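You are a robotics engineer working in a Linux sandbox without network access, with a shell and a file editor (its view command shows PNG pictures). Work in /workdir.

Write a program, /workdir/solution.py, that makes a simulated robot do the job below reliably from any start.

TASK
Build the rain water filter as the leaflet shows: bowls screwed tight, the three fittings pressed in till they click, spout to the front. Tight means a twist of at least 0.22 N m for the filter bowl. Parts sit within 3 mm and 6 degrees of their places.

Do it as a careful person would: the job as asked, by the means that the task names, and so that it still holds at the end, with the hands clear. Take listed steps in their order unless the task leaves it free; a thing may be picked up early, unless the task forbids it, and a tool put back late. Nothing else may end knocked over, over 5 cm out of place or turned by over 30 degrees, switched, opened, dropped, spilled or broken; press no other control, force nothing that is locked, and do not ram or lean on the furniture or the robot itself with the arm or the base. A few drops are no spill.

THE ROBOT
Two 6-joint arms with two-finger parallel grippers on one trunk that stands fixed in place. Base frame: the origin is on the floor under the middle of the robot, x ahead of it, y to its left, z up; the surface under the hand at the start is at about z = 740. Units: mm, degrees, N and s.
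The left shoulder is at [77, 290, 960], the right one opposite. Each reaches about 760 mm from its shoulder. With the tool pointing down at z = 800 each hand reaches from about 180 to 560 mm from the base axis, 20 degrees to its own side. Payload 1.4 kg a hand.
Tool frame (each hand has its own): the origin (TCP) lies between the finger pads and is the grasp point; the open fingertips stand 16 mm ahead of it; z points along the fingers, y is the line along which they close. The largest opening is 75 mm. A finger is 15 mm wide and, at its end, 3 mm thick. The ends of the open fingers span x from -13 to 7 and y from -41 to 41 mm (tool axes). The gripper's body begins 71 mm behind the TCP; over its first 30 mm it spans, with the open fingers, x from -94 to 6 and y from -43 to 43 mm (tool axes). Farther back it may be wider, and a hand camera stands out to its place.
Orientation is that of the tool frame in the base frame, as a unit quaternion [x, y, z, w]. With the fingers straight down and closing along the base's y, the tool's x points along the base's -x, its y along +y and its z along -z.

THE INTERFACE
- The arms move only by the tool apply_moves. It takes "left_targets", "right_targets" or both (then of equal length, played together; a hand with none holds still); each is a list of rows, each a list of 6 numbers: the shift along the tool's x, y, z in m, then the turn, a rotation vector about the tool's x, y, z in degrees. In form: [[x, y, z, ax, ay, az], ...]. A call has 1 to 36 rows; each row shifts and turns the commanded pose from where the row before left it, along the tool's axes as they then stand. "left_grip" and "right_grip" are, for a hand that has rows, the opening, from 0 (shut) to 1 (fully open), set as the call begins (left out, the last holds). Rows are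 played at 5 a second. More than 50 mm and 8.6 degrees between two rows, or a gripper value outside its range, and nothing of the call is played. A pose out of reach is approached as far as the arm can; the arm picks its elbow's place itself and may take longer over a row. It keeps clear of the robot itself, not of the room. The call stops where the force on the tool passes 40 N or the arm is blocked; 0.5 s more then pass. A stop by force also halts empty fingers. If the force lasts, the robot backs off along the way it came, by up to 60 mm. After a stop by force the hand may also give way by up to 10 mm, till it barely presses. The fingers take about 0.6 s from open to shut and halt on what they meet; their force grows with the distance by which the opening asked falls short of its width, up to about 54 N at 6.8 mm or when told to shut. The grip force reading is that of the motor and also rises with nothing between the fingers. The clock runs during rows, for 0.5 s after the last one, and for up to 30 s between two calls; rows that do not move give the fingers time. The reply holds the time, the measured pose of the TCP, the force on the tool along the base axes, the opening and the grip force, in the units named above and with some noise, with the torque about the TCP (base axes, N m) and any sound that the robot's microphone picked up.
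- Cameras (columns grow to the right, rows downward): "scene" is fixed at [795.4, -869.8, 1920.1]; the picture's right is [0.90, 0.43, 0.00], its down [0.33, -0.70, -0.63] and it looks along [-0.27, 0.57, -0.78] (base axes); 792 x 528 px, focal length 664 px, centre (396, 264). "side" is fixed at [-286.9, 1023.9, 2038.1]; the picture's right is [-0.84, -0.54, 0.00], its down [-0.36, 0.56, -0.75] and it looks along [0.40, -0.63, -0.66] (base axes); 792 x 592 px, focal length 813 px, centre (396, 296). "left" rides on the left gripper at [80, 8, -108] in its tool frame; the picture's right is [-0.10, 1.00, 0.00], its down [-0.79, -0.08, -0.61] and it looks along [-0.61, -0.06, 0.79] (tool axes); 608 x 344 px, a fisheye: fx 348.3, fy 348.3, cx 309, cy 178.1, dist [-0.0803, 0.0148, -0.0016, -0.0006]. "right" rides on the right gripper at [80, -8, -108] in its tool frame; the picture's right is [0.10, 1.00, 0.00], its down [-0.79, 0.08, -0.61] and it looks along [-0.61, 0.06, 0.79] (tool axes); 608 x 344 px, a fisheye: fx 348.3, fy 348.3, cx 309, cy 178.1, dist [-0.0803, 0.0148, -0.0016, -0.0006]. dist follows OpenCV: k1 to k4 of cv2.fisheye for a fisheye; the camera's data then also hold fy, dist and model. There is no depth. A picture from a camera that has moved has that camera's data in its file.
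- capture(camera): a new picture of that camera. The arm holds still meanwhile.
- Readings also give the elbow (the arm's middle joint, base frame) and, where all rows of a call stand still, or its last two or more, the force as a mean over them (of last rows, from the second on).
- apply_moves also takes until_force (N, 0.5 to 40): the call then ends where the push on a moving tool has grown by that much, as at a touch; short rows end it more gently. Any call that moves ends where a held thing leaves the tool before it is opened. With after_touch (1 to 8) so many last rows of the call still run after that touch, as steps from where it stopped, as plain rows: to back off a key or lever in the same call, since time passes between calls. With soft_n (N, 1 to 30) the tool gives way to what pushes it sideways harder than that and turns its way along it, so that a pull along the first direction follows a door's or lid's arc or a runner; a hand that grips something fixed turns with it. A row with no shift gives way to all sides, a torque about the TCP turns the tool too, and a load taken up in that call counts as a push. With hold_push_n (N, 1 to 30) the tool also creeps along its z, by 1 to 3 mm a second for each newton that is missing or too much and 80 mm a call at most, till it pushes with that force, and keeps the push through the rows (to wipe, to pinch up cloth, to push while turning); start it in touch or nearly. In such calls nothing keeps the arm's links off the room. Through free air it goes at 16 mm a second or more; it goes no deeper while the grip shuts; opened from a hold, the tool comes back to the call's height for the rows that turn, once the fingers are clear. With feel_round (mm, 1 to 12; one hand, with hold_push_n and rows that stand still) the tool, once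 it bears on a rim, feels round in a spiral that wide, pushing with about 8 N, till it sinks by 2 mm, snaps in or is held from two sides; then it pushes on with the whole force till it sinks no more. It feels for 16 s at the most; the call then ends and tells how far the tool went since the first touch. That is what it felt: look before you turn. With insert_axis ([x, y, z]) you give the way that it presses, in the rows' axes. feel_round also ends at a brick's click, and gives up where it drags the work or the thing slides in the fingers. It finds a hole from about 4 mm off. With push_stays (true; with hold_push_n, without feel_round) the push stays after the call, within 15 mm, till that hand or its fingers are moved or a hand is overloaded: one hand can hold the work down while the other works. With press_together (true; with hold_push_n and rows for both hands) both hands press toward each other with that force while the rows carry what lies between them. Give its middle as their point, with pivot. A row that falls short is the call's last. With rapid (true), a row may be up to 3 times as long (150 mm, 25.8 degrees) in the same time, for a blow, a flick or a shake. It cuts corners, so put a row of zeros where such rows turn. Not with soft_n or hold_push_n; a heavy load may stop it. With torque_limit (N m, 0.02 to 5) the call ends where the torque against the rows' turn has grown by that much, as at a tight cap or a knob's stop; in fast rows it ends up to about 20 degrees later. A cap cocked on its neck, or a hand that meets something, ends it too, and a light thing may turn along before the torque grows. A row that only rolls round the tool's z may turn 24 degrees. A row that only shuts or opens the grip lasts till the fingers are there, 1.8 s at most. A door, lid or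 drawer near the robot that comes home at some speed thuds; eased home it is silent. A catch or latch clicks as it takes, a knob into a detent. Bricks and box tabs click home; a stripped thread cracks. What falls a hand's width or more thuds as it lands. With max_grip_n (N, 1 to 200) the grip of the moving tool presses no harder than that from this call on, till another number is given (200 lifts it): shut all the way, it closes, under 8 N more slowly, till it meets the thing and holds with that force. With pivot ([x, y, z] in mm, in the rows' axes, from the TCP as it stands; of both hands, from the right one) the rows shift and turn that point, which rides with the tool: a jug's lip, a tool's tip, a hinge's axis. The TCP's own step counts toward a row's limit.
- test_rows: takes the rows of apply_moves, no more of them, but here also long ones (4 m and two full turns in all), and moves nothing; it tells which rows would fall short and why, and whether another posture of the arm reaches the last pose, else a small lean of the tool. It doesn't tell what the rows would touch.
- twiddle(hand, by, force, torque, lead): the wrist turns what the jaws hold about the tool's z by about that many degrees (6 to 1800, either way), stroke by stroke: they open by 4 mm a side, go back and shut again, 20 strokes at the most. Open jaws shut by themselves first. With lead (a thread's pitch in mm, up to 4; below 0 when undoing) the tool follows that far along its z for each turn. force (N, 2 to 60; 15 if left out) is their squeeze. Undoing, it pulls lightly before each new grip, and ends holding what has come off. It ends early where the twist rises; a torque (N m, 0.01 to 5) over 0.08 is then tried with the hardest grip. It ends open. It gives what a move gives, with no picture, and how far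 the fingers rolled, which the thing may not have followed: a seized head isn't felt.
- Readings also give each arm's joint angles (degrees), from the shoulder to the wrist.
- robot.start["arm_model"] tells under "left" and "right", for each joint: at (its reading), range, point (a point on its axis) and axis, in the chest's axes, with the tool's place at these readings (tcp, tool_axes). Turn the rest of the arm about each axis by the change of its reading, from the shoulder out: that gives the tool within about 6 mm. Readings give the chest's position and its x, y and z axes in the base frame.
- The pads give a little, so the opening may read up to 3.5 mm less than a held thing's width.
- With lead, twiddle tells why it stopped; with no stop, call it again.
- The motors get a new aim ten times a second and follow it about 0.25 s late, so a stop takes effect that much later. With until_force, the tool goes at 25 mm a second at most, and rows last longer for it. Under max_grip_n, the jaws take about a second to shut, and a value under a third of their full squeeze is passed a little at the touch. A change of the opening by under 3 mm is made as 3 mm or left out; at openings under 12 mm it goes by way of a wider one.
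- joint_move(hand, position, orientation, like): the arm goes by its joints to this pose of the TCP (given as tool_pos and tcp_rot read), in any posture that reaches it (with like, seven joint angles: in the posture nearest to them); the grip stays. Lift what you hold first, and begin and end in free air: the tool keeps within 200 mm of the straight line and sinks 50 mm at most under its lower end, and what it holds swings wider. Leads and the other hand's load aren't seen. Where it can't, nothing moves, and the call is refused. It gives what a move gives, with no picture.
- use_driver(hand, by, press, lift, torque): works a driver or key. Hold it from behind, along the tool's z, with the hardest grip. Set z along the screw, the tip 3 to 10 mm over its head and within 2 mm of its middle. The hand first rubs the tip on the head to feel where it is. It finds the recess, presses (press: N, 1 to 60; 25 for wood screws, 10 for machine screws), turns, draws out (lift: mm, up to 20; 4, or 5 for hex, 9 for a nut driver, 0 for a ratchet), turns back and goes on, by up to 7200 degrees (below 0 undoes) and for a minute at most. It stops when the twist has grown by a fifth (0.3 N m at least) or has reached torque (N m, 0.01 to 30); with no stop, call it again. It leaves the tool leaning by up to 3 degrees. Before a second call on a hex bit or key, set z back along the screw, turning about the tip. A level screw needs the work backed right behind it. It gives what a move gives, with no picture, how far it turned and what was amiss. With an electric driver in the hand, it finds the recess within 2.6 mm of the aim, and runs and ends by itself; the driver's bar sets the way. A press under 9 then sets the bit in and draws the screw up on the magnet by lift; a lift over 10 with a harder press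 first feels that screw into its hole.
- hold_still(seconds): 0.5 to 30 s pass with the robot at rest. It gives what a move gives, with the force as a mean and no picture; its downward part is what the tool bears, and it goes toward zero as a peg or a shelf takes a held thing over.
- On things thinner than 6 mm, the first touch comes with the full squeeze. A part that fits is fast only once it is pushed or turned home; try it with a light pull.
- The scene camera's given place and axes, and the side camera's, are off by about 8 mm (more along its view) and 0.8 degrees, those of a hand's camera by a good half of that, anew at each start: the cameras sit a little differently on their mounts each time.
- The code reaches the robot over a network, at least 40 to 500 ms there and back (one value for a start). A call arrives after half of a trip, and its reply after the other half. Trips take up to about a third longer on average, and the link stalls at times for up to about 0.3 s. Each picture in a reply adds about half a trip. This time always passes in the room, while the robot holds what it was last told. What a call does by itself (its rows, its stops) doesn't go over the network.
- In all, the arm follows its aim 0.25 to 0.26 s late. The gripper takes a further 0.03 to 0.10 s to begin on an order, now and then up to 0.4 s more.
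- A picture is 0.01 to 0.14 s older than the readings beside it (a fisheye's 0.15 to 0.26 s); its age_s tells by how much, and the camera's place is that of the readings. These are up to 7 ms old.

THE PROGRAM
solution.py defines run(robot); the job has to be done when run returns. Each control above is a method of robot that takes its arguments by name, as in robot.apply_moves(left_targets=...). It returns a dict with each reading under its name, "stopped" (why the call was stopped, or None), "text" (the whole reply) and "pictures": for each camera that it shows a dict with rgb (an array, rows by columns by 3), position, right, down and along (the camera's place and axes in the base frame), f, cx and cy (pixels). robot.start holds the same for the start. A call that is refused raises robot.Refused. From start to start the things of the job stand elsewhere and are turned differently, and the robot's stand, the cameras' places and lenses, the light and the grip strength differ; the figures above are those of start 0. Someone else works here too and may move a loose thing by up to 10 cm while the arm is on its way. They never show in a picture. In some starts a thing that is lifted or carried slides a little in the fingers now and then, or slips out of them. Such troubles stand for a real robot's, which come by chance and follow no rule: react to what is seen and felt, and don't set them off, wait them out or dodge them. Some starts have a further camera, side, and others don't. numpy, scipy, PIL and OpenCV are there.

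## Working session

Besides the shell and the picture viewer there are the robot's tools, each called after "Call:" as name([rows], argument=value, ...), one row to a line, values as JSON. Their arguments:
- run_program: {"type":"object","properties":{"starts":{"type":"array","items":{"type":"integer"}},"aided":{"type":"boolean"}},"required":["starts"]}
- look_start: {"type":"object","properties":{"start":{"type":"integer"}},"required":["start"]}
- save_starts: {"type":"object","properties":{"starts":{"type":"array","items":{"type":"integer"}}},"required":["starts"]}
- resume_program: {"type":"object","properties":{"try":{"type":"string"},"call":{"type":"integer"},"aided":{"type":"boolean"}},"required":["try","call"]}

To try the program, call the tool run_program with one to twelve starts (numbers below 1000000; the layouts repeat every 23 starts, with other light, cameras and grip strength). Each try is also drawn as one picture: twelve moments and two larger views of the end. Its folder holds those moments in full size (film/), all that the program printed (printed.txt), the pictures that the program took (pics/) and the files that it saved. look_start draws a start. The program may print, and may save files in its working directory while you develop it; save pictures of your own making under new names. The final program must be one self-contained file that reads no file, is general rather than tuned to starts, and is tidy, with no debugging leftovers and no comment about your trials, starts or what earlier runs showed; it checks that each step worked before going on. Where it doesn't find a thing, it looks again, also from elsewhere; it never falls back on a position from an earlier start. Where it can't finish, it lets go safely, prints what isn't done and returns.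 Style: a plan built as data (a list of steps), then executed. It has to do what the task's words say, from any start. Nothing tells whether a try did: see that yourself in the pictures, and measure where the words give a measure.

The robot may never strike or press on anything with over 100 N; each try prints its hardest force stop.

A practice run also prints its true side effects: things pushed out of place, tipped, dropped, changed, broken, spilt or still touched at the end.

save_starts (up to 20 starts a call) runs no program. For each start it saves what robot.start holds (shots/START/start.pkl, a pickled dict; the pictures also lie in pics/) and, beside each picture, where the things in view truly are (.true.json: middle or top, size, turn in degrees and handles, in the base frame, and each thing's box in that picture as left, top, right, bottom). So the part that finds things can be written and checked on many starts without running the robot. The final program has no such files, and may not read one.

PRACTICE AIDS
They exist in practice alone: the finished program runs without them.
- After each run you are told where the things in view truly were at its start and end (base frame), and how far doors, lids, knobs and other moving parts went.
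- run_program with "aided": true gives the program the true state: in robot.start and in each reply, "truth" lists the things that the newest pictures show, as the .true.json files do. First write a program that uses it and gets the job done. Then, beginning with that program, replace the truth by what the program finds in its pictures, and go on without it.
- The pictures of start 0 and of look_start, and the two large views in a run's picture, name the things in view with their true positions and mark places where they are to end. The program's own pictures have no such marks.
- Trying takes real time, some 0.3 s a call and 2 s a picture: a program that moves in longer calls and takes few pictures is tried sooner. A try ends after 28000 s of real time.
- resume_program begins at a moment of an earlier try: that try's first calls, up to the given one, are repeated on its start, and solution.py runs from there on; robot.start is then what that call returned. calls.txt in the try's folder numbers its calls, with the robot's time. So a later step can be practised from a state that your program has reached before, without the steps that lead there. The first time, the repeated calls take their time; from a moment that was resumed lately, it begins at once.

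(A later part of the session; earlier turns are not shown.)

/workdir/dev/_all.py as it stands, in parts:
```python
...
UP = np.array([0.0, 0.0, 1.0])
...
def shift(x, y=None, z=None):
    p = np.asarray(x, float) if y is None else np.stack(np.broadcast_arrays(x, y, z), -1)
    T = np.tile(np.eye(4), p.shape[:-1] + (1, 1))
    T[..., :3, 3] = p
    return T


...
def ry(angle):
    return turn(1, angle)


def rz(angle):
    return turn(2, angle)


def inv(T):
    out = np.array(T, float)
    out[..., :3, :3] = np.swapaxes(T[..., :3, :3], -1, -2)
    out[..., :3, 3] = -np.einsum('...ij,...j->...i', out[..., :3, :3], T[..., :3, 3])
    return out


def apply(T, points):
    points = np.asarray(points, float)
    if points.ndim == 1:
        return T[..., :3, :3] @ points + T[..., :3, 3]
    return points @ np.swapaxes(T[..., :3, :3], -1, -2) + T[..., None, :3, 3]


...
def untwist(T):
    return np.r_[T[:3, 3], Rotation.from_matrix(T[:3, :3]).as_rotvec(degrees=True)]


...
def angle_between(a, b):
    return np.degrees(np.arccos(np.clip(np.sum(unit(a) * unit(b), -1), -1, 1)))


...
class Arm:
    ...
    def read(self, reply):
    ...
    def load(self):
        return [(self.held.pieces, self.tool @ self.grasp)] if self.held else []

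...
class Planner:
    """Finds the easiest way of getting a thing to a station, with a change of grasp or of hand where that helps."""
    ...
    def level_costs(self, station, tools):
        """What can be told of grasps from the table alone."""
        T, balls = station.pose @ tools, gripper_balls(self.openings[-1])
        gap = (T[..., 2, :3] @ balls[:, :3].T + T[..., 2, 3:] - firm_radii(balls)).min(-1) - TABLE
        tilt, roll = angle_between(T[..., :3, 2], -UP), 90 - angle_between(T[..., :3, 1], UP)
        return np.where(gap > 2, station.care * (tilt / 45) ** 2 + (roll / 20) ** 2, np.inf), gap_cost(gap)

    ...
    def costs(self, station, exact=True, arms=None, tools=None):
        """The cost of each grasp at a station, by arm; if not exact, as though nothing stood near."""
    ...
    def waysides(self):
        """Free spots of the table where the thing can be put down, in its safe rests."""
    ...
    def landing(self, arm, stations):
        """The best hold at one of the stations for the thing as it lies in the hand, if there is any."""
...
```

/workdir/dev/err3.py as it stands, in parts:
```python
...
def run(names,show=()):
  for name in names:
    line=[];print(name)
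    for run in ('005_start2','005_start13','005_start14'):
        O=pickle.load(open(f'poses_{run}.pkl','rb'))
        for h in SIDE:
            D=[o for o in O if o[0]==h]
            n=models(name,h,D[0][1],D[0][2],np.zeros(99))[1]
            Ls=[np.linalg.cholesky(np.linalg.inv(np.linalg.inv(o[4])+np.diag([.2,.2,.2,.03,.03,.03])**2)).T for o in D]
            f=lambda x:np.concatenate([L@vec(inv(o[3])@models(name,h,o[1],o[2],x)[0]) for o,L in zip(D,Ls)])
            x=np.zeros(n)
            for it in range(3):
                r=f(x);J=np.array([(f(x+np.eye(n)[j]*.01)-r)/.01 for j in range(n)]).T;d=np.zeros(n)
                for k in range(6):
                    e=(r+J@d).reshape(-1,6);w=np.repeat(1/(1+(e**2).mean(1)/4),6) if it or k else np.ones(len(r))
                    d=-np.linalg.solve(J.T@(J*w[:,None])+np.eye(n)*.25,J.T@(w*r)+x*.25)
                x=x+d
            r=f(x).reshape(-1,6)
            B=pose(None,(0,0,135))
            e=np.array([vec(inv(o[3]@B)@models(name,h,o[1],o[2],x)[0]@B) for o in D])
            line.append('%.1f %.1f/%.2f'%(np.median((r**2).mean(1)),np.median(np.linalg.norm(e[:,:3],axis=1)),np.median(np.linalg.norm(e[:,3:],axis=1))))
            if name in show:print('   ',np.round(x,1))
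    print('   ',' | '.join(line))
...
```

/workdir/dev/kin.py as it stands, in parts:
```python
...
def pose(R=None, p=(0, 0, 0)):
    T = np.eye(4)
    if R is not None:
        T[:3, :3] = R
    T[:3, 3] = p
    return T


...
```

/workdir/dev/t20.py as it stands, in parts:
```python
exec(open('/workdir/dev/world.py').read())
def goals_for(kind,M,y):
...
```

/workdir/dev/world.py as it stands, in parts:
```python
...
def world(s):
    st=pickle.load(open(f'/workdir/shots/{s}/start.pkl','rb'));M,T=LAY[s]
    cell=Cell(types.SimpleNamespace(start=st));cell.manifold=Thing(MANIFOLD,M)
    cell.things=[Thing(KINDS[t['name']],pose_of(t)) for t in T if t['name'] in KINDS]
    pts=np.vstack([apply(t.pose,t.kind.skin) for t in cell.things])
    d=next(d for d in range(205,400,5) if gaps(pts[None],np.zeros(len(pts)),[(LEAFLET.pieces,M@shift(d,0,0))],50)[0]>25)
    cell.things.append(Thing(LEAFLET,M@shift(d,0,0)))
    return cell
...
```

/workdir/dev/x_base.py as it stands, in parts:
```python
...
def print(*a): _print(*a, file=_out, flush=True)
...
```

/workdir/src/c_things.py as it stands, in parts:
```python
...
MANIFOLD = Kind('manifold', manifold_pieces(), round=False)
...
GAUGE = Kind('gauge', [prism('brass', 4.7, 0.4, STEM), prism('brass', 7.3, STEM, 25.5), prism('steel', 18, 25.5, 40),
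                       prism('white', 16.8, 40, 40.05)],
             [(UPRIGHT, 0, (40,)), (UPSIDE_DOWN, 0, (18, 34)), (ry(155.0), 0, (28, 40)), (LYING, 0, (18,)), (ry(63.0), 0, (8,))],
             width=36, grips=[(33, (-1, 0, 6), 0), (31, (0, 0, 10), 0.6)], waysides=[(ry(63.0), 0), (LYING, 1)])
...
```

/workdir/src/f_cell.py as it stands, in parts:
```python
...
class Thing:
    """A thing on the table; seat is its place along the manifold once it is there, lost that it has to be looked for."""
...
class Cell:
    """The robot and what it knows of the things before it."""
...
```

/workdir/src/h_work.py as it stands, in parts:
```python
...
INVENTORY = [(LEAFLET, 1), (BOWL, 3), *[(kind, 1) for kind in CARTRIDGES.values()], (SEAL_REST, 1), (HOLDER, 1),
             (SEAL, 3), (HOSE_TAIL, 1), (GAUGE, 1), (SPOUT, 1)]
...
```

```bash
cd /workdir; for s in 0 2; do sed -n '/== place hose tail/,$p' runs/019_start$s/out.txt | cut -c1-200; done;  grep -E "Trouble|STOP|SEEK|clear" runs/019_start{0,2}/out.txt | cut -c1-200
```

```text
 503 1270 == place hose tail 197.0 cpu79
 503 1270  take hose tail r q[35,38,117,-8,70,-45] tilt39 roll-14 o32
 510 1292   aim at[415,-15,750] tilt90 | true-est[0.8,-0.8,0.2] tilt90 68/123
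 515 1306   gripped 18.3 miss [4.2,4.8,1.7] 
 517 1312 STOP stopped in row 11 (right hand): the held thing left the tool; the commanded pose is now the measured one
Trouble: the right arm was stopped: stopped in row 11 (right hand): the held thing left the tool; the commanded pose is now the measured one.
 517 1312  recover
 520 1318 == place hose tail 197.0 cpu81
 520 1318  SEEK hose tail at[432,-8,764] tilt0 | true-est[-16.5,-8.4,-13.9] tilt90 68/123
 541 1379   found at[342,-102,749] tilt98 | true-est[-0.3,-0.0,0.7] tilt97 80/124
 541 1379  take hose tail r q[23,41,105,47,53,-105] tilt37 roll0 o32
 545 1393   aim at[341,-102,750] tilt98 | true-est[1.3,0.4,0.3] tilt97 71/119
 550 1406   gripped 18.3 miss [-5.4,0.7,3.1] 
 554 1421   inhand [-1.2] [0.9,0.0,0.4] 33/42 34/40 o18.3 at[484,63,824] tilt3 | true-est[1.0,-0.7,-1.2] tilt3 bias [0.2,-0.6,0.9]
 554 1421   lower r q[57,70,64,31,146,-107] tilt58 roll0 o42 to [490.0,57.0,776.9]
 560 1435    push 3 [0.4,196.0,40.5] F [-4.8,-10.2,6.5]
 560 1435    down [0.1,-0.3,2.7] F [-4.8,-10.2,6.5]
 565 1443   confirm at[490,57,800] tilt0 | true-est[0.2,0.2,-0.6] tilt0 17/35
 565 1443 == press hose tail 197.0 cpu87
 570 1461   aim at[490,57,800] tilt0 | true-est[0.0,0.0,-0.6] tilt0 17/35
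 574 1471   gripped 18.6 miss [-2.2,-1.8,-0.0] l q[25,58,58,65,90,99] tilt0 roll0 o42
 575 1473    push 6 [-2.4,195.9,34.5] F [1.7,1.4,8.2]
 576 1474    push 12 [-2.8,196.6,33.2] F [6.0,-0.3,15.9]
 577 1475    push 17 [-3.2,196.9,32.3] F [3.2,0.6,19.9]
 578 1477 heard: snap
 578 1477    push 23 [-5.3,198.5,28.7] F [-1.6,3.3,25.0]
 582 1485 == place gauge 150.0 cpu88
 582 1485  take gauge r q[4,63,56,44,80,-22] tilt22 roll0 o58
 587 1502   aim at[593,-252,762] tilt0 | true-est[-0.7,0.2,-1.7] tilt0 44/83
 592 1516   gripped 34.5 miss [1.4,-0.5,1.7] 
 595 1526   inhand [0.5] [-0.6,-0.0,-0.6] 8/14 8/14 o34.5 at[489,12,832] tilt0 | true-est[-0.4,-0.0,-0.8] tilt2 bias None
 595 1526   lower r q[33,62,48,58,72,-44] tilt22 roll0 o58 to [490.0,10.0,776.9]
 601 1542    push 3 [0.3,150.6,35.8] F [3.7,1.6,6.6]
 601 1542    down [0.3,0.6,-1.1] F [3.7,1.6,6.6]
 606 1549   confirm at[490,10,797] tilt0 | true-est[0.3,0.1,-1.8] tilt0 6/6
 606 1549 == press gauge 150.0 cpu90
 609 1563   aim at[490,10,797] tilt0 | true-est[0.0,0.0,-1.8] tilt0 6/6
 612 1570   gripped 34.5 miss [-1.8,-0.9,-0.3] l q[27,63,49,68,82,102] tilt7 roll0 o58
 613 1572    push 6 [-1.7,150.4,34.5] F [3.9,-0.6,9.9]
 614 1573 heard: snap
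 614 1573    push 12 [-2.1,151.0,32.3] F [4.8,-0.3,16.1]
 618 1581 == place spout -178.0 cpu91
 618 1581  take spout r q[-14,16,134,29,80,-61] tilt11 roll0 o43
 624 1602   aim at[302,-389,774] tilt4 yaw-8 | true-est[-0.2,-0.3,1.3] tilt4 yaw-9 153/220
 628 1612   gripped 19.5 miss [-0.1,-0.4,0.0] 
 631 1621   inhand [0.4] [0.9,0.1,-0.7] 48/109 47/110 o19.5 at[471,-314,835] tilt1 yaw-105 | true-est[0.2,0.1,-0.4] tilt1 yaw-106 bias [-0.1,-0.6,0.5]
 631 1621   lower r q[-4,47,76,54,95,43] tilt7 roll0 o43 to [490.0,-318.0,776.9]
 637 1636    push 3 [-0.2,-179.1,36.8] F [0.4,1.0,5.5]
 637 1636    down [-0.2,-0.5,-0.5] F [0.4,1.0,5.5]
 642 1644   confirm at[470,-313,801] tilt3 yaw-103 | true-est[-1.0,0.2,-0.1] tilt3 yaw-104 70/97
 642 1644 == press spout -178.0 cpu94
 642 1644   astray 13.8 at[470,-313,801] tilt3 yaw-103 | true-est[-1.0,0.2,-0.1] tilt3 yaw-104 70/97
 644 1648   aim at[470,-313,802] tilt0 yaw-103 | true-est[-0.9,0.3,-1.1] tilt3 yaw-104 70/97
 647 1656   gripped 19.5 miss [0.4,-1.1,1.3] r q[-6,54,64,65,90,41] tilt0 roll0 o43
 649 1657   astray -0.7 at[469,-318,802] tilt3 yaw-89 | true-est[-0.1,0.4,-0.5] tilt2 yaw-89 50/97
 650 1659    push 6 [-0.3,-178.5,37.5] F [-10.6,0.9,3.1]
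 651 1660    push 12 [0.4,-178.6,36.9] F [-9.9,0.4,9.8]
 652 1662 heard: snap
 652 1662    push 17 [-0.1,-179.4,35.4] F [-8.9,0.3,14.9]
The filter is built.
 657 1675 END pics 88 cpu95
 518 1301 == place hose tail 197.0 cpu73
 518 1301  take hose tail r q[-63,49,105,29,55,86] tilt37 roll0 o42
 524 1316   aim at[348,-572,751] tilt90 | true-est[-1.6,2.6,-0.9] tilt90 115/149
 529 1329   gripped 18.8 miss [0.7,-0.9,0.4] 
 533 1345   inhand [-0.6] [0.1,-0.1,-0.4] 22/70 22/71 o18.8 at[492,104,843] tilt2 | true-est[-0.0,0.2,-0.5] tilt2 bias [0.7,0.4,0.6]
 533 1345   lower r q[48,50,86,-5,111,17] tilt52 roll0 o42 to [490.0,107.0,776.9]
 537 1354    push 3 [0.3,198.0,36.6] F [1.5,1.0,4.6]
 537 1354    down [-0.5,0.6,-1.0] F [1.5,1.0,4.6]
 542 1361   confirm at[490,107,801] tilt0 | true-est[-0.0,-0.2,-1.8] tilt0 45/53
 542 1361 == press hose tail 197.0 cpu74
 546 1376   aim at[491,107,800] tilt0 | true-est[-0.8,-0.0,-1.3] tilt0 45/53
 550 1386   gripped 18.4 miss [-2.4,-0.3,0.2] l q[19,54,66,62,90,95] tilt0 roll0 o42
 551 1387    push 6 [-1.8,196.7,35.9] F [2.3,1.0,8.6]
 552 1388    push 12 [-2.2,197.4,35.1] F [-0.7,2.1,13.8]
 553 1389    push 17 [-2.7,197.4,34.2] F [2.4,1.0,19.7]
 554 1391 heard: snap
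 554 1391    push 23 [-3.5,198.6,31.9] F [-2.2,2.6,24.4]
 558 1398 == place gauge 150.0 cpu75
 558 1398  take gauge r q[0,57,78,14,47,-48] tilt52 roll0 o58
 563 1416   aim at[605,-212,761] tilt0 | true-est[-0.3,0.9,-1.1] tilt0 29/60
 566 1424   gripped 34.6 miss [-0.0,1.1,-1.1] 
 569 1434   inhand [-1.4] [-1.1,-0.3,-1.4] 62/85 71/84 o34.6 at[489,63,838] tilt2 | true-est[2.2,-0.7,-0.9] tilt1 bias [0.9,-1.2,0.6]
 569 1434   lower r q[51,62,56,42,140,64] tilt52 roll0 o48 to [490.0,60.0,776.9]
 575 1450    push 3 [4.9,149.9,46.6] F [0.2,1.0,6.8]
 580 1462    push 3 [5.4,149.6,46.9] F [-0.3,-1.1,5.0]
 585 1475    push 3 [-3.0,151.6,36.7] F [1.1,0.5,3.8]
 585 1475    down [-4.0,2.7,-0.8] F [1.1,0.5,3.8]
 590 1483  SEEK gauge at[490,60,797] tilt0 | true-est[0.0,0.0,-2.1] tilt0 9/41
 597 1506   found at[487,61,793] tilt0 | true-est[3.2,-0.9,1.7] tilt0 43/69
 597 1506   confirm at[487,61,793] tilt0 | true-est[3.2,-0.9,1.7] tilt0 43/69
 597 1506 == press gauge 150.0 cpu79
 599 1516   aim at[490,60,795] tilt0 | true-est[0.0,0.0,-0.1] tilt0 43/69
 602 1524   gripped 34.6 miss [-0.7,-1.1,0.4] l q[24,58,57,67,90,100] tilt0 roll0 o58
 603 1525    push 6 [-1.0,149.2,34.7] F [1.6,0.5,8.3]
 604 1526    push 12 [-1.4,149.8,33.1] F [-1.8,2.1,13.9]
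 605 1528 heard: snap
 605 1528    push 17 [-1.7,150.4,31.6] F [-2.7,2.9,19.4]
 609 1535 == place spout -178.0 cpu81
 609 1535  take spout r q[-27,38,121,45,82,3] tilt23 roll7 o43
 615 1557   aim at[262,-350,748] tilt90 yaw146 | true-est[0.4,1.5,0.2] tilt90 yaw57 126/220
 618 1564   gripped 19.6 miss [-1.9,-1.0,-0.1] 
 622 1577   inhand [0.0] [0.0,0.0,0.0] 17/62 21/68 o19.6 at[476,-255,835] tilt1 yaw-119 | true-est[-1.4,-0.2,-2.4] tilt1 yaw-119 bias None
 622 1577   lower r q[-15,48,96,38,24,-90] tilt67 roll0 o43 back to [490.0,-268.0,776.9]
 628 1592    push 3 [1.2,-176.3,39.8] F [-1.9,-1.6,5.9]
 628 1592    down [1.2,1.7,2.9] F [-1.9,-1.6,5.9]
 633 1599   confirm at[473,-258,804] tilt1 yaw-120 | true-est[-2.6,-4.0,-2.6] tilt2 yaw-105 56/102
 633 1599 == press spout -178.0 cpu87
 633 1599   astray 30.5 at[473,-258,804] tilt1 yaw-120 | true-est[-2.6,-4.0,-2.6] tilt2 yaw-105 56/102
 636 1610   aim at[473,-258,804] tilt0 yaw-120 | true-est[-2.5,-4.2,-2.8] tilt2 yaw-105 56/102
 639 1618   gripped 19.5 miss [1.0,-0.0,1.0] r q[0,48,74,59,91,60] tilt0 roll0 o43
 641 1620   astray -5.2 at[470,-269,803] tilt2 yaw-84 | true-est[-0.7,-0.5,-1.7] tilt2 yaw-85 62/99
 643 1622   astray 0.8 at[469,-267,802] tilt2 yaw-90 | true-est[-0.4,0.1,-1.1] tilt2 yaw-91 55/98
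 644 1623    push 6 [0.8,-178.8,39.3] F [8.7,1.6,3.0]
 645 1625    push 12 [0.6,-179.3,39.0] F [8.7,2.0,8.8]
 646 1626 heard: snap
 646 1626    push 17 [1.0,-179.2,37.5] F [8.4,2.0,13.3]
The filter is built.
 651 1639 END pics 79 cpu89
runs/019_start0/out.txt:  48  110 == clear hose tail 197.0 cpu37
runs/019_start0/out.txt:  48  110 == clear gauge 150.0 cpu37
runs/019_start0/out.txt:  48  110 == clear spout -178.0 cpu38
runs/019_start0/out.txt: 406 1028  SEEK bowl at[490,-245,836] tilt0 | true-est[0.0,-0.0,-0.1] tilt0 41/142
runs/019_start0/out.txt: 517 1312 STOP stopped in row 11 (right hand): the held thing left the tool; the commanded pose is now the measured one
runs/019_start0/out.txt:Trouble: the right arm was stopped: stopped in row 11 (right hand): the held thing left the tool; the commanded pose is now the measured one.
runs/019_start0/out.txt: 520 1318  SEEK hose tail at[432,-8,764] tilt0 | true-est[-16.5,-8.4,-13.9] tilt90 68/123
runs/019_start2/out.txt:  46  104 == clear hose tail 197.0 cpu35
runs/019_start2/out.txt:  68  186 == clear gauge 150.0 cpu39
runs/019_start2/out.txt:  68  186 == clear spout -178.0 cpu39
runs/019_start2/out.txt: 590 1483  SEEK gauge at[490,60,797] tilt0 | true-est[0.0,0.0,-2.1] tilt0 9/41
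```

```bash
cd /workdir; cat dev/show.py; ls runs/019_start10/ | grep -v -E "look_|state_"; ls runs/019_start10/pics | awk 'NR>150 && NR<175'; ls runs/019_start10 | grep look_ | sort -t_ -k2 -n | awk 'NR>72 && NR<95' | tr '\n' ' '
```

```text
"""show.py run kindname half_mm calls... : crops with overlay"""
exec(open('/workdir/dev/lib.py').read())
ALL={k.name:k for k,_ in INVENTORY}
def load_look(run,n):
    d=pickle.load(open(f'/workdir/runs/{run}/look_{n}.pkl','rb'))
    F=sorted(glob.glob(f'/workdir/runs/{run}/pics/*.png'),key=lambda f:int(f.split('/')[-1].split('_')[0]));L=looks(run);f=[F[L.index(n)-len(L)]]
    pic=json.load(open(f[0][:-3]+'json'));pic['rgb']=np.array(Image.open(f[0]).convert('RGB'))
    s=Shot(pic,d['pose'],[]);s.hide(gripper_pieces(d['opening']),inv(d['mount']));s.rgb=pic['rgb'];s.d=d
    s.things=[(ALL[k],P) for k,P in d['things']]
    if d['held']:s.things.append((ALL[d['held'][0]],d['pose']@inv(d['mount'])@d['held'][1]))
    return s
def looks(run):return sorted(int(f.split('_')[-1][:-4]) for f in glob.glob(f'/workdir/runs/{run}/look_*.pkl'))
if __name__=='__main__':
    run,name,half=sys.argv[1:4];ims=[];L=looks(run)
    for n in sys.argv[4:]:
        n=max(k for k in L if k<=int(n));s=load_look(run,n)
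        if name=='full':ims.append(s.rgb);continue
        if name[0]=='@':p=apply(s.d['M'],eval(name[1:]))
        else:
            c=[(k,P) for k,P in s.things if k.name.startswith(name)];k,P=c[-1] if s.d['held'] else min(c,key=lambda t:norm(t[1][:3,3]-apply(s.pose,(0,0,170))));p=apply(P,k.middle)
        im=crop(s,p,float(half),300,[(k.pieces,P) for k,P in s.things if norm(apply(P,k.middle)-p)<60]);cv2.putText(im,str(n),(3,14),0,.5,(255,255,0));ims.append(im)
    tile(ims,min(len(ims),2 if name=='full' else 4))
calls.txt
film
film.png
out.txt
pics
printed.txt
solution.py
1146_right.json
1146_right.png
1148_right.json
1148_right.png
1150_right.json
1150_right.png
1155_right.json
1155_right.png
1161_right.json
1161_right.png
1163_right.json
1163_right.png
1165_right.json
1165_right.png
116_right.json
116_right.png
125_right.json
125_right.png
127_right.json
127_right.png
129_right.json
129_right.png
137_right.json
137_right.png
look_620.pkl look_636.pkl look_638.pkl look_646.pkl look_657.pkl look_660.pkl look_667.pkl look_673.pkl look_675.pkl look_677.pkl look_679.pkl look_684.pkl look_690.pkl look_692.pkl look_694.pkl look_696.pkl look_703.pkl look_709.pkl look_711.pkl look_713.pkl look_715.pkl look_722.pkl 
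```

```bash
cd /workdir; export OMP_NUM_THREADS=1; python3 dev/show.py 019_start10 full 0 660 667 673 684
```

```text
(no output)
```

View /workdir/v/a.png

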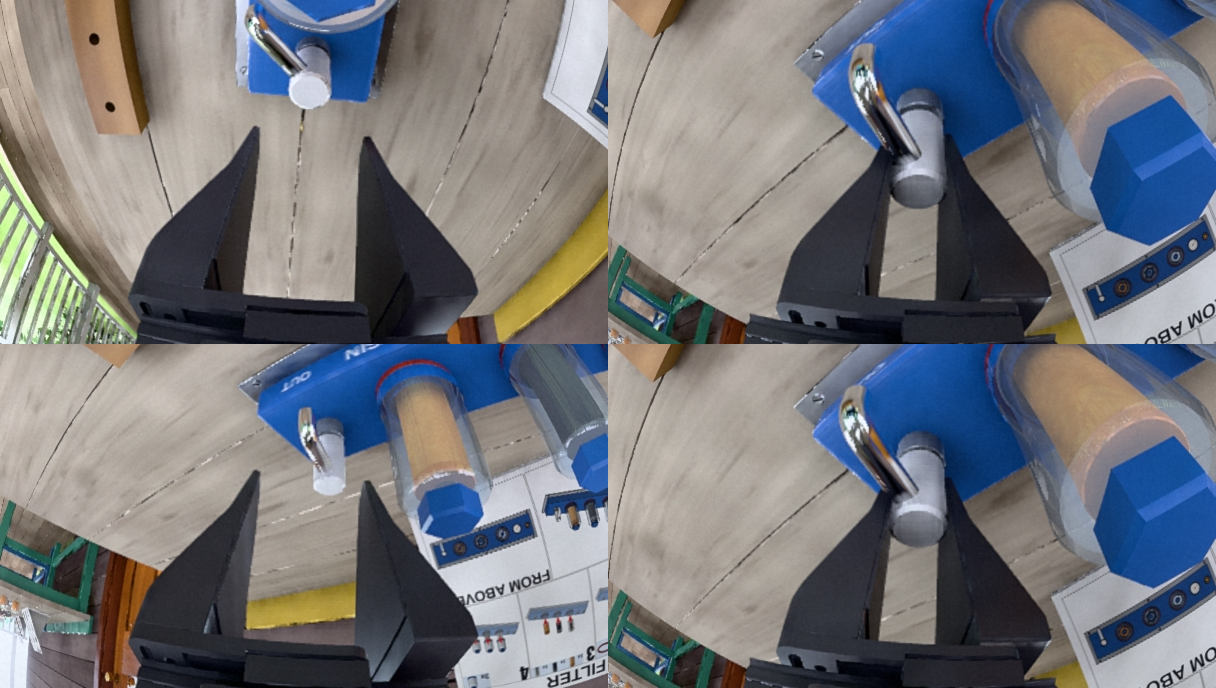

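```bash
cd /workdir; export OMP_NUM_THREADS=1; python3 dev/show.py 019_start0 full 0 508 510 524 545; sed -n 508,520p runs/019_start0/calls.txt | cut -c1-250
```

```text
508 1291.1 s apply_moves
509 1292.2 s apply_moves
510 1292.4 s capture
511 1295.4 s apply_moves
512 1298.2 s apply_moves
513 1301.0 s apply_moves
514 1304.0 s apply_moves
515 1305.9 s apply_moves
516 1308.8 s apply_moves
517 1312.4 s apply_moves
518 1313.5 s apply_moves
519 1314.6 s apply_moves
520 1317.7 s apply_moves
```

View /workdir/v/a.png

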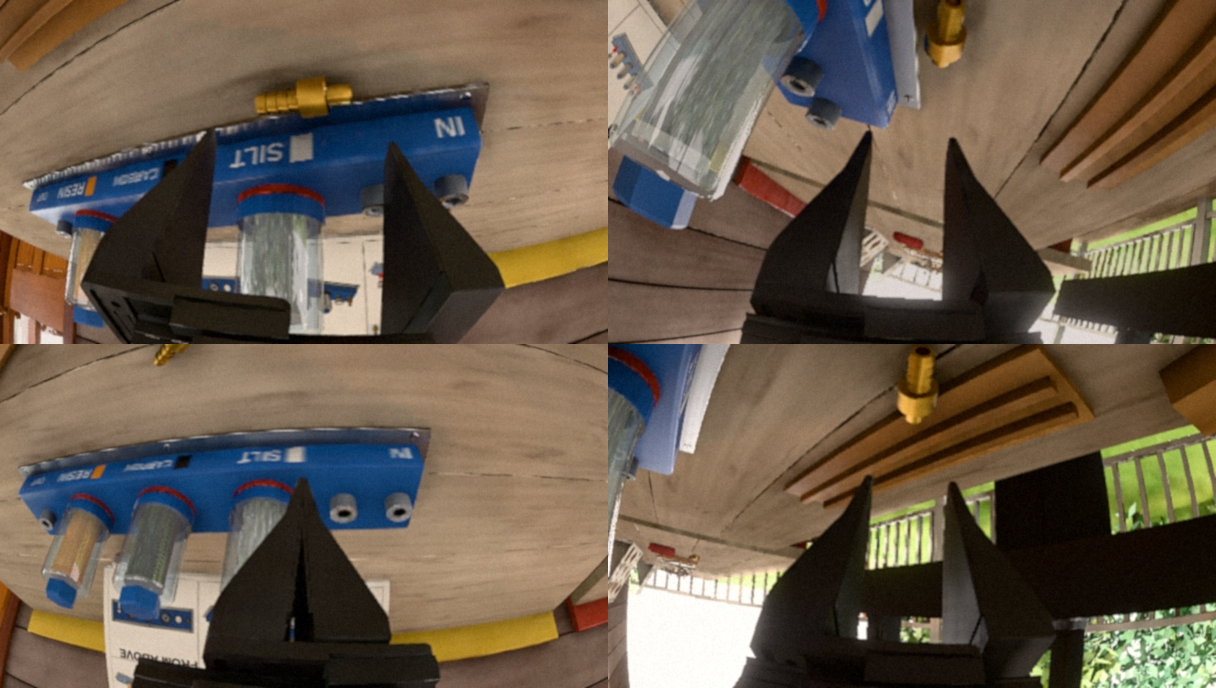

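```bash
cd /workdir; export OMP_NUM_THREADS=1; cat dev/lib.py | head -40; cat dev/world.py | head -40; head -2 runs/019_start6/out.txt; ls runs/019_start6/look_5[789]*
```

```text
import glob,sys,pickle,os
_n=os.environ.get('UPTO','z')
exec(compile(''.join(open(f).read() for f in sorted(glob.glob('/workdir/src/*.py')) if os.path.basename(f)[0]<=_n),'/workdir/dev/_all.py','exec'))
open('/workdir/dev/_all.py','w').write(''.join(open(f).read() for f in sorted(glob.glob('/workdir/src/*.py'))))
from PIL import Image
np.set_printoptions(precision=2,suppress=True,linewidth=190)
def tile(ims,cols,out='/workdir/v/a.png'):
    ims=list(ims)+[0*ims[0]]*(-len(ims)%cols)
    Image.fromarray(np.vstack([np.hstack(ims[i:i+cols]) for i in range(0,len(ims),cols)])).save(out)
def dots(im,uv,scale,col=(255,255,0)):
    for u,v in (uv+.5)*scale-.5: cv2.circle(im,(int(round(u)),int(round(v))),0 if scale<2 else 1,col,-1)
import json
def true_manifold(M): return shift(490+50*round((M[0,3]-490)/50),10+50*round((M[1,3]-10)/50),740)
def load_shots(run):
    """shots with poses in the true base frame"""
    M,truth,S=pickle.load(open(f'/workdir/runs/{run}/shots.pkl','rb'));Mt=true_manifold(M);out=[];tints={h:[] for h in SIDE}
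    for d in S:
        s=Shot(d['pic'],Mt@inv(M)@d['pose'],tints[d['hand']]);s.hide(gripper_pieces(d['opening']),inv(d['mount']));s.rgb=d['pic']['rgb'];s.truth=d['truth'];s.sighted=d['sighted'];s.hand=d['hand'];out.append(s)
    return Mt,truth,out
def crop(s,p,half_mm,size=300,things=(),gamma=1):
    """upright virtual pinhole crop about a point"""
    eye=s.pose[:3,3];V=frame(eye,p-eye,np.cross(p-eye,UP));k=half_mm/norm(p-eye)
    a=(np.arange(size)+.5-size/2)/(size/2)*k;u,v=np.meshgrid(a,a)
    im=cv2.remap(s.rgb,*[np.ascontiguousarray(x,'f4') for x in np.moveaxis(s.pixels(apply(V,np.dstack([u,v,1+0*u]))),-1,0)],cv2.INTER_CUBIC)
    if gamma!=1: im=(255*(im/255.)**gamma).astype('u1')
    for pieces,T in things:
        P=s.lens.borders(pieces,inv(s.pose)@T,spacing=2.5)[0] if isinstance(pieces,list) else pieces
        X=apply(inv(V)@T,P)
        for x,y in X[:,:2]/X[:,2:]/k*size/2+size/2-.5: cv2.circle(im,(int(round(x)),int(round(y))),0,(255,0,255),-1)
    return im
def nearest(S,p,n=2):
    ok=[s for s in S if s.sees(p+np.array([[0,0,0],[14,0,0],[-14,0,0],[0,14,0],[0,-14,0]]),12).all()]
    return sorted(ok,key=lambda s:norm(s.pose[:3,3]-p))[:n]
RUNS=['010_start0','010_start6','010_start10','011_start7','011_start8','011_start11','011_start16','011_start20','011_start22']
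def all_truth(T,S):
    out=list(T)
    for s in S:
        for t in s.truth or []:
            old=[o for o in out if o['name']==t['name'] and norm(np.array(o['centre'])-t['centre'])<5]
            if not old:out.append(t)
exec(open('/workdir/dev/lib.py').read())
import time,types
LAY=pickle.load(open('/workdir/dev/layouts.pkl','rb'))
KINDS={'rubber seal':SEAL,'filter bowl':BOWL,'pressure gauge':GAUGE,'outlet spout':SPOUT,'hose tail':HOSE_TAIL,'seal rest':SEAL_REST,'fittings holder':HOLDER,**{k.name:k for k in CARTRIDGES.values()}}
def pose_of(t):
    k=KINDS[t['name']];yaw,tilt=t['yaw'],t['tilt'];c=np.array(t['centre'])
    if k in(SEAL_REST,HOLDER):R=rz(yaw+90.)
    elif k is SPOUT:R=rz(yaw-90.) if tilt<45 else rz(yaw*1.)@rx(90.)@rz(-8.)
    elif k is GAUGE and tilt==155:R=rz(-158.)@ry(155.)
    else:R=rz(yaw*1.)@ry(float(tilt))
    P=k.resting(R,16 if k is SEAL else 10 if k is SPOUT and tilt<6 and c[2]>770 else 0);return shift(c[0],c[1],0)@P
def world(s):
    st=pickle.load(open(f'/workdir/shots/{s}/start.pkl','rb'));M,T=LAY[s]
    cell=Cell(types.SimpleNamespace(start=st));cell.manifold=Thing(MANIFOLD,M)
    cell.things=[Thing(KINDS[t['name']],pose_of(t)) for t in T if t['name'] in KINDS]
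    pts=np.vstack([apply(t.pose,t.kind.skin) for t in cell.things])
    d=next(d for d in range(205,400,5) if gaps(pts[None],np.zeros(len(pts)),[(LEAFLET.pieces,M@shift(d,0,0))],50)[0]>25)
    cell.things.append(Thing(LEAFLET,M@shift(d,0,0)))
    return cell
def describe(h):
    T=h.station.pose@h.tool;p=T[:3,3];b=heading(p-(60,300*SIDE[h.arm.hand],0));z=T[:3,2]
    return '%s q%s tilt%d roll%d o%d%s'%(h.arm.hand[0],np.round(h.arm.joints(T)[3:]).astype(int),angle_between(z,-UP),90-angle_between(T[:3,1],UP),h.opening,'' if h.way[2]>.999 else ' back')
  44  104 survey ['plea', 'carb', 'resi'] pics 21 sightings [10, 9]
    [('leafl', '[15.4,1.0,-6.4]'), ('bowl', '[0.3,1.5,-1.6]'), ('bowl', '[-0.5,0.9,-0.7]'), ('bowl', '[-0.5,2.0,-0.4]'), ('pleat', '[0.6,-0.5,0.0]'), ('carbo', '[-1.1,-1.1,-0.9]'), ('resin', '[0.5,-1.0,-0.3]'), ('seal ', '[0.7,-0.2,0.6]'), ('fitti', '[-0.3,0.4,1.1]'), ('seal', '[0.2,0.1,1.4]'), ('seal', '[0.7,-0.4,1.2]'), ('seal', '[0.8,0.9,0.7]'), ('hose ', '[0.5,0.3,0.1]'), ('gauge', '[0.3,0.7,-1.5]'), ('spout', '[-0.7,-0.3,0.6]')]
runs/019_start6/look_578.pkl
runs/019_start6/look_581.pkl
runs/019_start6/look_587.pkl
```

```bash
cd /workdir; cat src/d_vision.py
```

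```text
# ---------------------------------------------------------------- pictures

def lead(a, b):
    return (a - b) / (a + b + 0.03)


def hue(r, g, b):
    return (r - g) / np.maximum(r - b, 0.02)


def oddness(r, g, b):
    """How much a pixel differs from those around it, as on a mirror."""
    grey = np.log(r + g + b + 0.2)
    around = cv2.medianBlur(np.clip(grey * 60 + 100, 0, 255).astype(np.uint8), 51) / 60 - 100 / 60
    return np.maximum(np.abs(grey - around), 1.5 * cv2.morphologyEx(grey, cv2.MORPH_GRADIENT, np.ones((2, 2))))


# How much a pixel has a colour, from its red, green and blue as shares of the table's.
COLOURS = {
    'blue': lambda r, g, b: ramp(lead(b, r), 0.32, 0.5),
    'grey': lambda r, g, b: ramp(lead(b, r), 0.5, 0.32) * ramp(g, 0.26, 0.52),
    'hole': lambda r, g, b: ramp(g, 0.58, 0.35),
    'dark': lambda r, g, b: ramp(np.maximum(r, b), 0.75, 0.45),
    'black': lambda r, g, b: ramp(np.maximum(r, b), 0.6, 0.36),
    'white': lambda r, g, b: ramp(lead(b, r), 0.02, 0.07) * ramp(lead(b, r), 0.3, 0.2) * ramp(g, 0.45, 0.75),
    'glass': lambda r, g, b: ramp(lead(b, r), 0.02, 0.07) * ramp(lead(b, r), 0.45, 0.3) * ramp(g, 0.3, 0.5),
    'red': lambda r, g, b: ramp(lead(r, g), 0.2, 0.33) * ramp(r, 0.2, 0.35),
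    'orange': lambda r, g, b: ramp(lead(r, b), 0.2, 0.4) * ramp(hue(r, g, b), 0.6, 0.48) * ramp(r, 0.55, 0.9),
    'brass': lambda r, g, b: ramp(lead(r, b), 0.14, 0.3) * ramp(hue(r, g, b), 0.38, 0.28) * ramp(r, 0.2, 0.4),
    'wood': lambda r, g, b: ramp(lead(r, b), 0.04, 0.34) * ramp(r, 0.15, 0.3),
    'chrome': lambda r, g, b: ramp(cv2.GaussianBlur(oddness(r, g, b), (0, 0), 1), 0.1, 0.25),
}


class Shot:
    """A picture with the pose of its camera."""

    def __init__(self, picture, pose, tints):
        self.lens, self.pose = Lens(picture), pose
        rgb = picture['rgb'].astype(np.float32)
        some = rgb[::3, ::3].reshape(-1, 3) + 1
        top = some.max(1)
        some = some[(top - some.min(1) < 0.4 * top) & (some[:, 0] > some[:, 2]) & (top > 75)]
        if len(some) < 100:
            raise Trouble('the picture shows no table')
        tints.append(np.median(some / some[:, 1:2], 0))
        tint = np.median(tints, 0)
        apart = norm(some / some[:, 1:2] - tint)
        self.raw = rgb / (tint * np.median(some[apart <= max(0.06, np.percentile(apart, 10)), 1])).astype(np.float32)
        self.soft = cv2.GaussianBlur(self.raw, (0, 0), 0.7)
        self.blind = np.zeros(rgb.shape[:2], np.uint8)
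        self.maps, self.covers = {}, {}

    def map(self, colour):
        if colour not in self.maps:
            self.maps[colour] = COLOURS[colour](*np.moveaxis(self.soft, 2, 0))
        return self.maps[colour]

    def pixels(self, points):
        return self.lens.project(apply(inv(self.pose), points))

    def sees(self, points, border=4):
        pixels = self.pixels(points)
        return self.lens.inside(pixels, border) & (pick(self.blind, pixels) == 0)

    def paint(self, canvas, piece, T, value, corner=(0, 0)):
        """Fills the piece's silhouette; T is its pose in the camera."""
        points = apply(T, piece.polygon(inv(T)[:3, 3]))
        if len(points) and points[:, 2].max() > 0:
            cv2.fillPoly(canvas, [np.round((self.lens.project(points) - corner) * 8).astype(np.int32)], value, shift=3)

    def hide(self, pieces, T):
        for piece in pieces:
            self.paint(self.blind, piece, T, 1)
        self.blind = cv2.dilate(self.blind, np.ones((5, 5), np.uint8))

    def cover(self, scenery):
        """For each pixel, the height and the colour of the known thing that it shows."""
        step = 4
        pixels = np.dstack(np.meshgrid(*[np.arange(1.5, n, step) for n in self.lens.size]))
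        rays = self.lens.rays(pixels.reshape(-1, 2))
        reach, colours = np.full(len(rays), 1e7), np.full(len(rays), 'table', 'U8')
        for pieces, T in scenery:
            key = (id(pieces), T.tobytes())
            if key not in self.covers:
                _, colour, distance = first_hit([(pieces, inv(self.pose) @ T)], rays)
                where = np.nonzero(distance < 1e7)[0]
                self.covers[key] = (where, colour[where], distance[where])
            where, colour, distance = self.covers[key]
            nearer = distance < reach[where]
            reach[where[nearer]], colours[where[nearer]] = distance[nearer], colour[nearer]
        heights = np.where(reach < 1e7, self.pose[2, 3] + reach * (rays @ self.pose[2, :3]), 0)
        return heights.reshape(pixels.shape[:2]), colours.reshape(pixels.shape[:2])

    def usable(self, colour, height, cover):
        """The pixels that tell whether something of this colour is at this height."""
        heights, colours = cover
        free = (colours == 'table') | ((heights < height) & np.isin(colours, ('wood', 'blue')) & (colours != colour))
        free = cv2.resize(free.astype(np.uint8), None, fx=4, fy=4, interpolation=cv2.INTER_NEAREST)
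        return (cv2.erode(free, np.ones((5, 5), np.uint8))[:len(self.blind), :self.blind.shape[1]] > self.blind).astype(np.float32)

    def step_along(self, colour, pixels, normals, radius, blind=True):
        """How far along each normal the colour ends, and whether such an end is there."""
        s = np.arange(-radius - 2.5, radius + 2.51, 0.5)
        line = pixels[:, None] + s[:, None] * normals[:, None]
        total = np.cumsum(sample(self.map(colour), line), 1)
        drop = (2 * total[:, 5:-5] - total[:, :-10] - total[:, 10:]) / 5
        if blind:
            hidden = np.cumsum(sample(self.blind, line), 1)
            drop[hidden[:, 10:] > hidden[:, :-10]] = 0
        s = s[5:-5] + 0.25
        best = np.argmax(drop * (1 - 0.4 * (s / (radius + 1)) ** 2), 1)
        offset, found = s[best], drop[np.arange(len(best)), best] > (0.2 if colour == 'wood' else 0.35)
        across = normals[:, None, ::-1] * (1, -1)
        for _ in range(2):
            line = pixels[:, None] + (offset[:, None] + np.arange(-3, 3.01, 0.5))[..., None] * normals[:, None]
            profile = sum(sample(self.raw, line + a * across) for a in (-1, 0, 1))
            outer = profile[:, -2:].mean(1)
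            contrast = profile[:, :2].mean(1) - outer
            share = np.einsum('nsk,nk->ns', profile - outer[:, None], contrast) / (norm(contrast) ** 2 + 1e-6)[:, None]
            offset = offset + np.clip(share[:, 2:-2].sum(1) * 0.5 - 2.25, -1.5, 1.5)
        return offset, found & (np.abs(offset) < radius + 1)

    def match(self, pieces, T, radius, others=(), wanted=None, blind=True, slack=0.001):
        """Pairs the borders of a thing at T (in the camera) with the picture's."""
        points, normals, inner, outer = self.lens.borders(pieces, T, others)
        pixels = self.lens.project(apply(T, points))
        flip = ~np.isin(inner, list(COLOURS)) & np.isin(outer, [p.colour for p in pieces]) & (wanted is None)
        inner, normals = np.where(flip, outer, inner), np.where(flip[:, None], -normals, normals)
        use = np.isin(inner, list(COLOURS))
        if blind:
            use &= pick(self.blind, pixels) == 0
        if wanted:
            use &= wanted(points, inner, outer)
        found = np.zeros(len(points), bool)
        for colour in set(inner[use]):
            k = use & (inner == colour)
            offset, found[k] = self.step_along(colour, pixels[k], normals[k], radius, blind)
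            pixels[k] += offset[:, None] * normals[k]
        return Edges(self.lens, points[found], normals[found], pixels[found], int(use.sum()), slack)


@dataclass
class Edges:
    """Points of a thing, and where the picture has them across their borders; all may be off by slack pixels together."""
    lens: Lens
    points: np.ndarray
    normals: np.ndarray
    pixels: np.ndarray
    expected: int
    slack: float

    def errors(self, T):
        return np.sum((self.lens.project(apply(T, self.points)) - self.pixels) * self.normals, 1)

    def weighed(self, errors, scale):
        """The errors' weights, the covariance of the common offset, and what is left of the errors without it."""
        left = errors
        for widen in (3, 1.5, 1):
            weight = 0.25 / ((widen * scale) ** 2 + left ** 2)
            spread = np.linalg.inv(self.normals.T @ (self.normals * weight[:, None]) + np.eye(2) / self.slack ** 2)
            left = errors - self.normals @ spread @ self.normals.T @ (weight * errors)
        return weight, spread, left

    def agreeing(self, T):
        return int(np.sum(np.abs(self.weighed(self.errors(T), 0.7)[2]) < 1.2))

    def equations(self, T, pivot, scale):
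        """The normal equations for twisting the thing about the pivot; both poses are in the camera."""
        errors = self.errors(T)
        slope = np.transpose([(self.errors(shift(0.01 * axis) @ T) - errors) / 0.01 for axis in pivot[:3, :3].T])
        J = np.c_[slope, np.radians(np.cross(apply(inv(pivot) @ T, self.points), slope))]
        weight, spread, left = self.weighed(errors, scale)
        shared = J.T @ (self.normals * weight[:, None])
        return J.T @ (J * weight[:, None]) - shared @ spread @ shared.T, J.T @ (weight * left)


def align(views, pose, spread, radii, start=None, sense=1):
    """Moves a pose (whose errors have this covariance) till borders fit.

    Each view is a function of the pose, which gives the thing's and the pivot's poses in its camera, and a function
    that matches borders there; sense is -1 where the pose is the camera's. Returns the pose, the pictures' normal equations, the borders that agree and expected.
    """
    stiffness, best = np.linalg.inv(spread), pose if start is None else start
    for radius in radii:
        matches = [match(place(best)[0], radius) for place, match in views]
        for scale in (radius / 2, radius / 3, radius / 4):
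            parts = [m.equations(*place(best), max(scale, 0.5)) for m, (place, _) in zip(matches, views)]
            H, g = sum(p[0] for p in parts), sense * sum(p[1] for p in parts)
            step = -np.linalg.solve(H + stiffness, g + stiffness @ untwist(inv(pose) @ best))
            best, g = best @ twist(step), g + H @ step
    agreeing = sum(m.agreeing(place(best)[0]) for m, (place, _) in zip(matches, views))
    return best, H, g, agreeing, sum(m.expected for m in matches)


def spread_of(*sigmas):
    return np.diag(np.repeat(np.array(sigmas, float), 6 // len(sigmas)) ** 2)


def plan_view(shot, colour, height, xs, ys):
    """How much each point of a level plane shows this colour; nought where it is not in view."""
    points = np.stack(np.broadcast_arrays(xs[None], ys[:, None], height), -1)
    return sample(shot.map(colour), shot.pixels(points)) * shot.sees(points)


def find_manifold(shots):
    """The manifold's pose, roughly, from cameras that are only roughly known."""
    cell = 5.0
    xs, ys = np.arange(100, 1000, cell), np.arange(-800, 800, cell)
    blue = sum(plan_view(s, 'blue', TABLE + 25, xs, ys) for s in shots)
    u, v = np.meshgrid(np.arange(-130, 131, cell), np.arange(-270, 271, cell))
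    best = (0.0, None)
    for yaw in range(-20, 21, 4):
        x, y, _ = np.abs(np.moveaxis(apply(rz(-yaw), np.dstack([u, v, 0 * u])), -1, 0))
        shape = np.where((x < 45) & (y < 218), 1, np.where((x > 75) | (y > 235), -0.3, 0)).astype(np.float32)
        fit = cv2.matchTemplate(blue.astype(np.float32), shape, cv2.TM_CCORR) / np.sum(shape > 0) * (1 - abs(yaw) / 100)
        row, column = np.unravel_index(fit.argmax(), fit.shape)
        if fit.max() > max(best[0], 0.4):
            best = (fit.max(), shift(xs[column] + 130, ys[row] + 270, TABLE) @ rz(yaw))
    return best[1]


def aim_at_manifold(shot, body, pose):
    """The camera's pose, turned so that the manifold's body covers the picture's blue."""
    pad, size = 25, shot.lens.size // 4
    blue = cv2.resize((2 * shot.map('blue') - 1) * (shot.blind == 0), tuple(size), interpolation=cv2.INTER_AREA)
    rays = shot.lens.rays(np.dstack(np.meshgrid(*[np.arange(-pad, n + pad) * 4 + 1.5 for n in size])).reshape(-1, 2))
    best = (-np.inf, None)
    for roll in (-6, -3, 0, 3, 6):
        T = inv(pose) @ shot.pose @ rz(roll)
        covered = np.isfinite(body.hit(T[:3, 3], rays @ T[:3, :3].T)).reshape(size[::-1] + 2 * pad)
        fit = cv2.matchTemplate(covered.astype(np.float32), blue.astype(np.float32), cv2.TM_CCORR)
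        down, right = np.degrees((np.array(np.unravel_index(fit.argmax(), fit.shape)) - pad) * 4 / shot.lens.focal[0])
        if fit.max() > best[0]:
            best = (fit.max(), shot.pose @ rz(roll) @ ry(right) @ rx(-down))
    return best[1]


class Calibration:
    """Where an arm's tool and camera truly are, for given joint readings, learnt from pictures.

    The unknowns are a shift and lean of the arm's foot, the joints' offsets and the twist of the camera's mount.
    """
    PRIOR = np.array([25, 25, 15, 0.6, 1.5, 3, 1, 1, 3, 2, 3, 3, 3, 6, 0.4, 0.4, 0.4])
    PLAY = np.array([-0.19, -0.07, -0.03, -0.05, -0.08, -0.05])
    SCATTER = spread_of(0.6, 0.12)
    MIDDLE = shift(450, 0, 800)

    def __init__(self, hand):
        self.hand, self.values, self.spread = hand, np.zeros(17), np.diag(self.PRIOR ** 2)
        self.sightings, self.finger_sightings = [], []

    def foot(self, values):
        return self.MIDDLE @ twist(np.r_[values[:5], 0]) @ inv(self.MIDDLE)

    def mount(self, values=None):
        return nominal_mount(self.hand) @ twist((self.values if values is None else values)[11:])

    def tool(self, q, values=None):
        values = self.values if values is None else values
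        return self.foot(values) @ forward(self.hand, q + values[5:11])

    def joints(self, T):
        return inverse(self.hand, inv(self.foot(self.values)) @ T) - self.values[5:11]

    def handle(self, q, values=None):
        """A frame near the tool that is fixed to the camera."""
        return self.tool(q, values) @ self.mount(values) @ inv(nominal_mount(self.hand))

    def slopes(self, q, poses):
        """How far the handles lie from the poses, and how that changes with the unknowns."""
        def apart(values):
            T = inv(poses) @ self.handle(q, values)
            return np.c_[T[:, :3, 3], Rotation.from_matrix(T[:, :3, :3]).as_rotvec(degrees=True)]
        now = apart(self.values)
        return now, np.stack([(apart(self.values + d) - now) / 0.01 for d in 0.01 * np.eye(17)], -1)

    @staticmethod
    def loosened(H, g, scatter):
        keep = np.linalg.inv(np.eye(6) + H @ scatter)
        return keep @ H, keep @ g

    def solve(self):
        for _ in range(2):
            H, g = np.diag(self.PRIOR ** -2.0), self.values / self.PRIOR ** 2
            for mount, Hk, gk in self.finger_sightings:
                H[11:, 11:] += Hk
                g[11:] += gk + Hk @ untwist(inv(mount) @ self.mount())
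            if self.sightings:
                q, poses, Hs, gs = (np.array(a) for a in zip(*self.sightings))
                apart, J = self.slopes(q, poses)
                pull = gs + np.einsum('nij,nj->ni', Hs, apart)
                misfit = np.einsum('ni,nij,nj->n', pull, np.linalg.inv(Hs + 1e-3 * np.eye(6)), pull)
                trust = 1 / (1 + misfit / max(15, 3 * np.median(misfit)))
                H += np.einsum('n,nia,nij,njb->ab', trust, J, Hs, J, optimize=True)
                g += np.einsum('n,nia,ni->a', trust, J, pull)
            self.spread = np.linalg.inv(H)
            self.values = self.values - self.spread @ g

    def learn_mount(self, shot, opening):
        """Fits the camera's mount to the fingers in its picture."""
        fingers = gripper_pieces(opening)
        view = (lambda mount: (inv(mount), np.eye(4)),
                lambda T, radius: shot.match(fingers, T, radius, wanted=lambda p, *_: p[:, 2] > -54, blind=False))
        mount, H, g, agreeing, expected = align([view], nominal_mount(self.hand), spread_of(*self.PRIOR[11:]),
                                                (25, 16, 10, 6, 3, 2), self.mount(), -1)
        if agreeing > 0.5 * expected:
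            self.finger_sightings.append((mount, *self.loosened(H, g, spread_of(0.3, 0.1))))
            self.solve()

    def camera(self, q, sighting=None):
        """The camera's pose, with what its own picture says about it."""
        handle = self.handle(q)
        if sighting:
            _, pose, H, g = sighting
            handle = handle @ twist(-self.SCATTER @ (g + H @ untwist(inv(pose) @ handle)))
        return handle @ nominal_mount(self.hand)

    def learn(self, shot, q, manifold, others=()):
        """Fits the camera's pose to the manifold in its picture; returns the sighting, if there is one."""
        def wanted(points, inner, outer):
            return np.where(inner == 'blue', (points[:, 2] > 5) & (points[:, 2] < DECK + 0.1) & (outer == 'table'),
                            (inner == 'hole') | (outer == 'blue'))

        def match(T, radius):
            camera = manifold.pose @ inv(T)
            return shot.match(manifold.pieces, T, radius, [(p, inv(camera) @ at) for p, at in others], wanted)

        mount, handle = nominal_mount(self.hand), self.handle(q)
        J = self.slopes(q[None], handle[None])[1][0]
        spread = J @ self.spread @ J.T + self.SCATTER
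        doubt = math.sqrt(np.trace(spread[:3, :3])) + 4 * math.sqrt(np.trace(spread[3:, 3:]))
        start = aim_at_manifold(shot, manifold.pieces[0], manifold.pose) @ inv(mount) if doubt > 12 else handle
        view = (lambda P: (inv(P @ mount) @ manifold.pose, inv(mount)), match)
        radii = (20, 14, 9, 6, 3, 2) if doubt > 12 else (10, 6, 3, 2) if doubt > 4 else (6, 3, 2)
        handle, H, g, agreeing, expected = align([view], handle, 4 * spread, radii, start, -1)
        if agreeing < max(30, 0.55 * expected):
            return None
        self.sightings.append((q, handle, *self.loosened(H, g, self.SCATTER)))
        self.solve()
        return self.sightings[-1]
```

```bash
cd /workdir; export OMP_NUM_THREADS=1; cat >> dev/world.py <<'E'
ALL={k.name:k for k,_ in INVENTORY}
def from_state(run,n):
    st=pickle.load(open(f'/workdir/runs/{run}/state_{n}.pkl','rb'));c=Cell(types.SimpleNamespace(start=pickle.load(open('/workdir/shots/0/start.pkl','rb'))))
    c.manifold=Thing(MANIFOLD,st['M']);c.things=[Thing(ALL[n],*x[:3]) for n,*x in st['things']]
    for h,d in st['arms'].items():
        a=c.arms[h];k=a.calibration;k.values,k.spread,k.sightings,k.finger_sightings=d.pop('cal');a.__dict__.update(d)
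    return c
E
cat > dev/t30.py <<'E'
exec(open('/workdir/dev/world.py').read())
c=from_state('019_start6',575);d=pickle.load(open('/workdir/runs/019_start6/look_587.pkl','rb'))
a=c.arms['right'];th=[t for t in c.things if t.kind is GAUGE][0];a.held=th;g0=d['held'][1];a.opening=34.6
m=apply(g0,GAUGE.middle)
for g in (g0,shift(m+(4,0,-1.8))@ry(-6.2)@shift(-m)@g0):
    a.grasp=g;P=Planner(c,th);W=P.waysides();tools=rz(np.arange(0,360,7.5))@inv(g)
    print(len(W),untwist(g))
    for s in W[:24:1]:
        lv,tb=P.level_costs(s,tools)
        k=lv.argmin();T=s.pose@tools[k]
        print(s.pose[:3,3].round(),round(angle_between(s.pose[:3,2],UP)),'%.1f %.1f'%(lv.min(),tb[k]),round(angle_between(T[:3,2],-UP)),'%.1f %.1f'%(P.costs(s,False,[a],tools).min(),P.costs(s,True,[a],tools).min())) if W.index(s)%6==0 else 0
    print(min(P.costs(s,False,[a],tools).min() for s in W),P.landing(a,W) is not None)
E
python3 dev/t30.py; python3 dev/show.py 019_start6 gauge 45 578 581 587
```

```text
408 [-21.7    0.   -11.83  11.93  44.51  28.39]
[ 417. -440.  745.] 63 inf inf 150 inf inf
[ 453. -440.  745.] 63 inf inf 150 inf inf
[ 415. -440.  758.] 90 0.3 1.2 44 inf inf
[ 455. -440.  758.] 90 0.3 1.2 44 inf inf
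1.6188946917970874 True
408 [-16.09   0.   -15.11  10.3   38.46  28.8 ]
[ 417. -440.  745.] 63 inf inf 147 inf inf
[ 453. -440.  745.] 63 inf inf 147 inf inf
[ 415. -440.  758.] 90 inf inf 123 inf inf
[ 455. -440.  758.] 90 inf inf 123 inf inf
inf False
```

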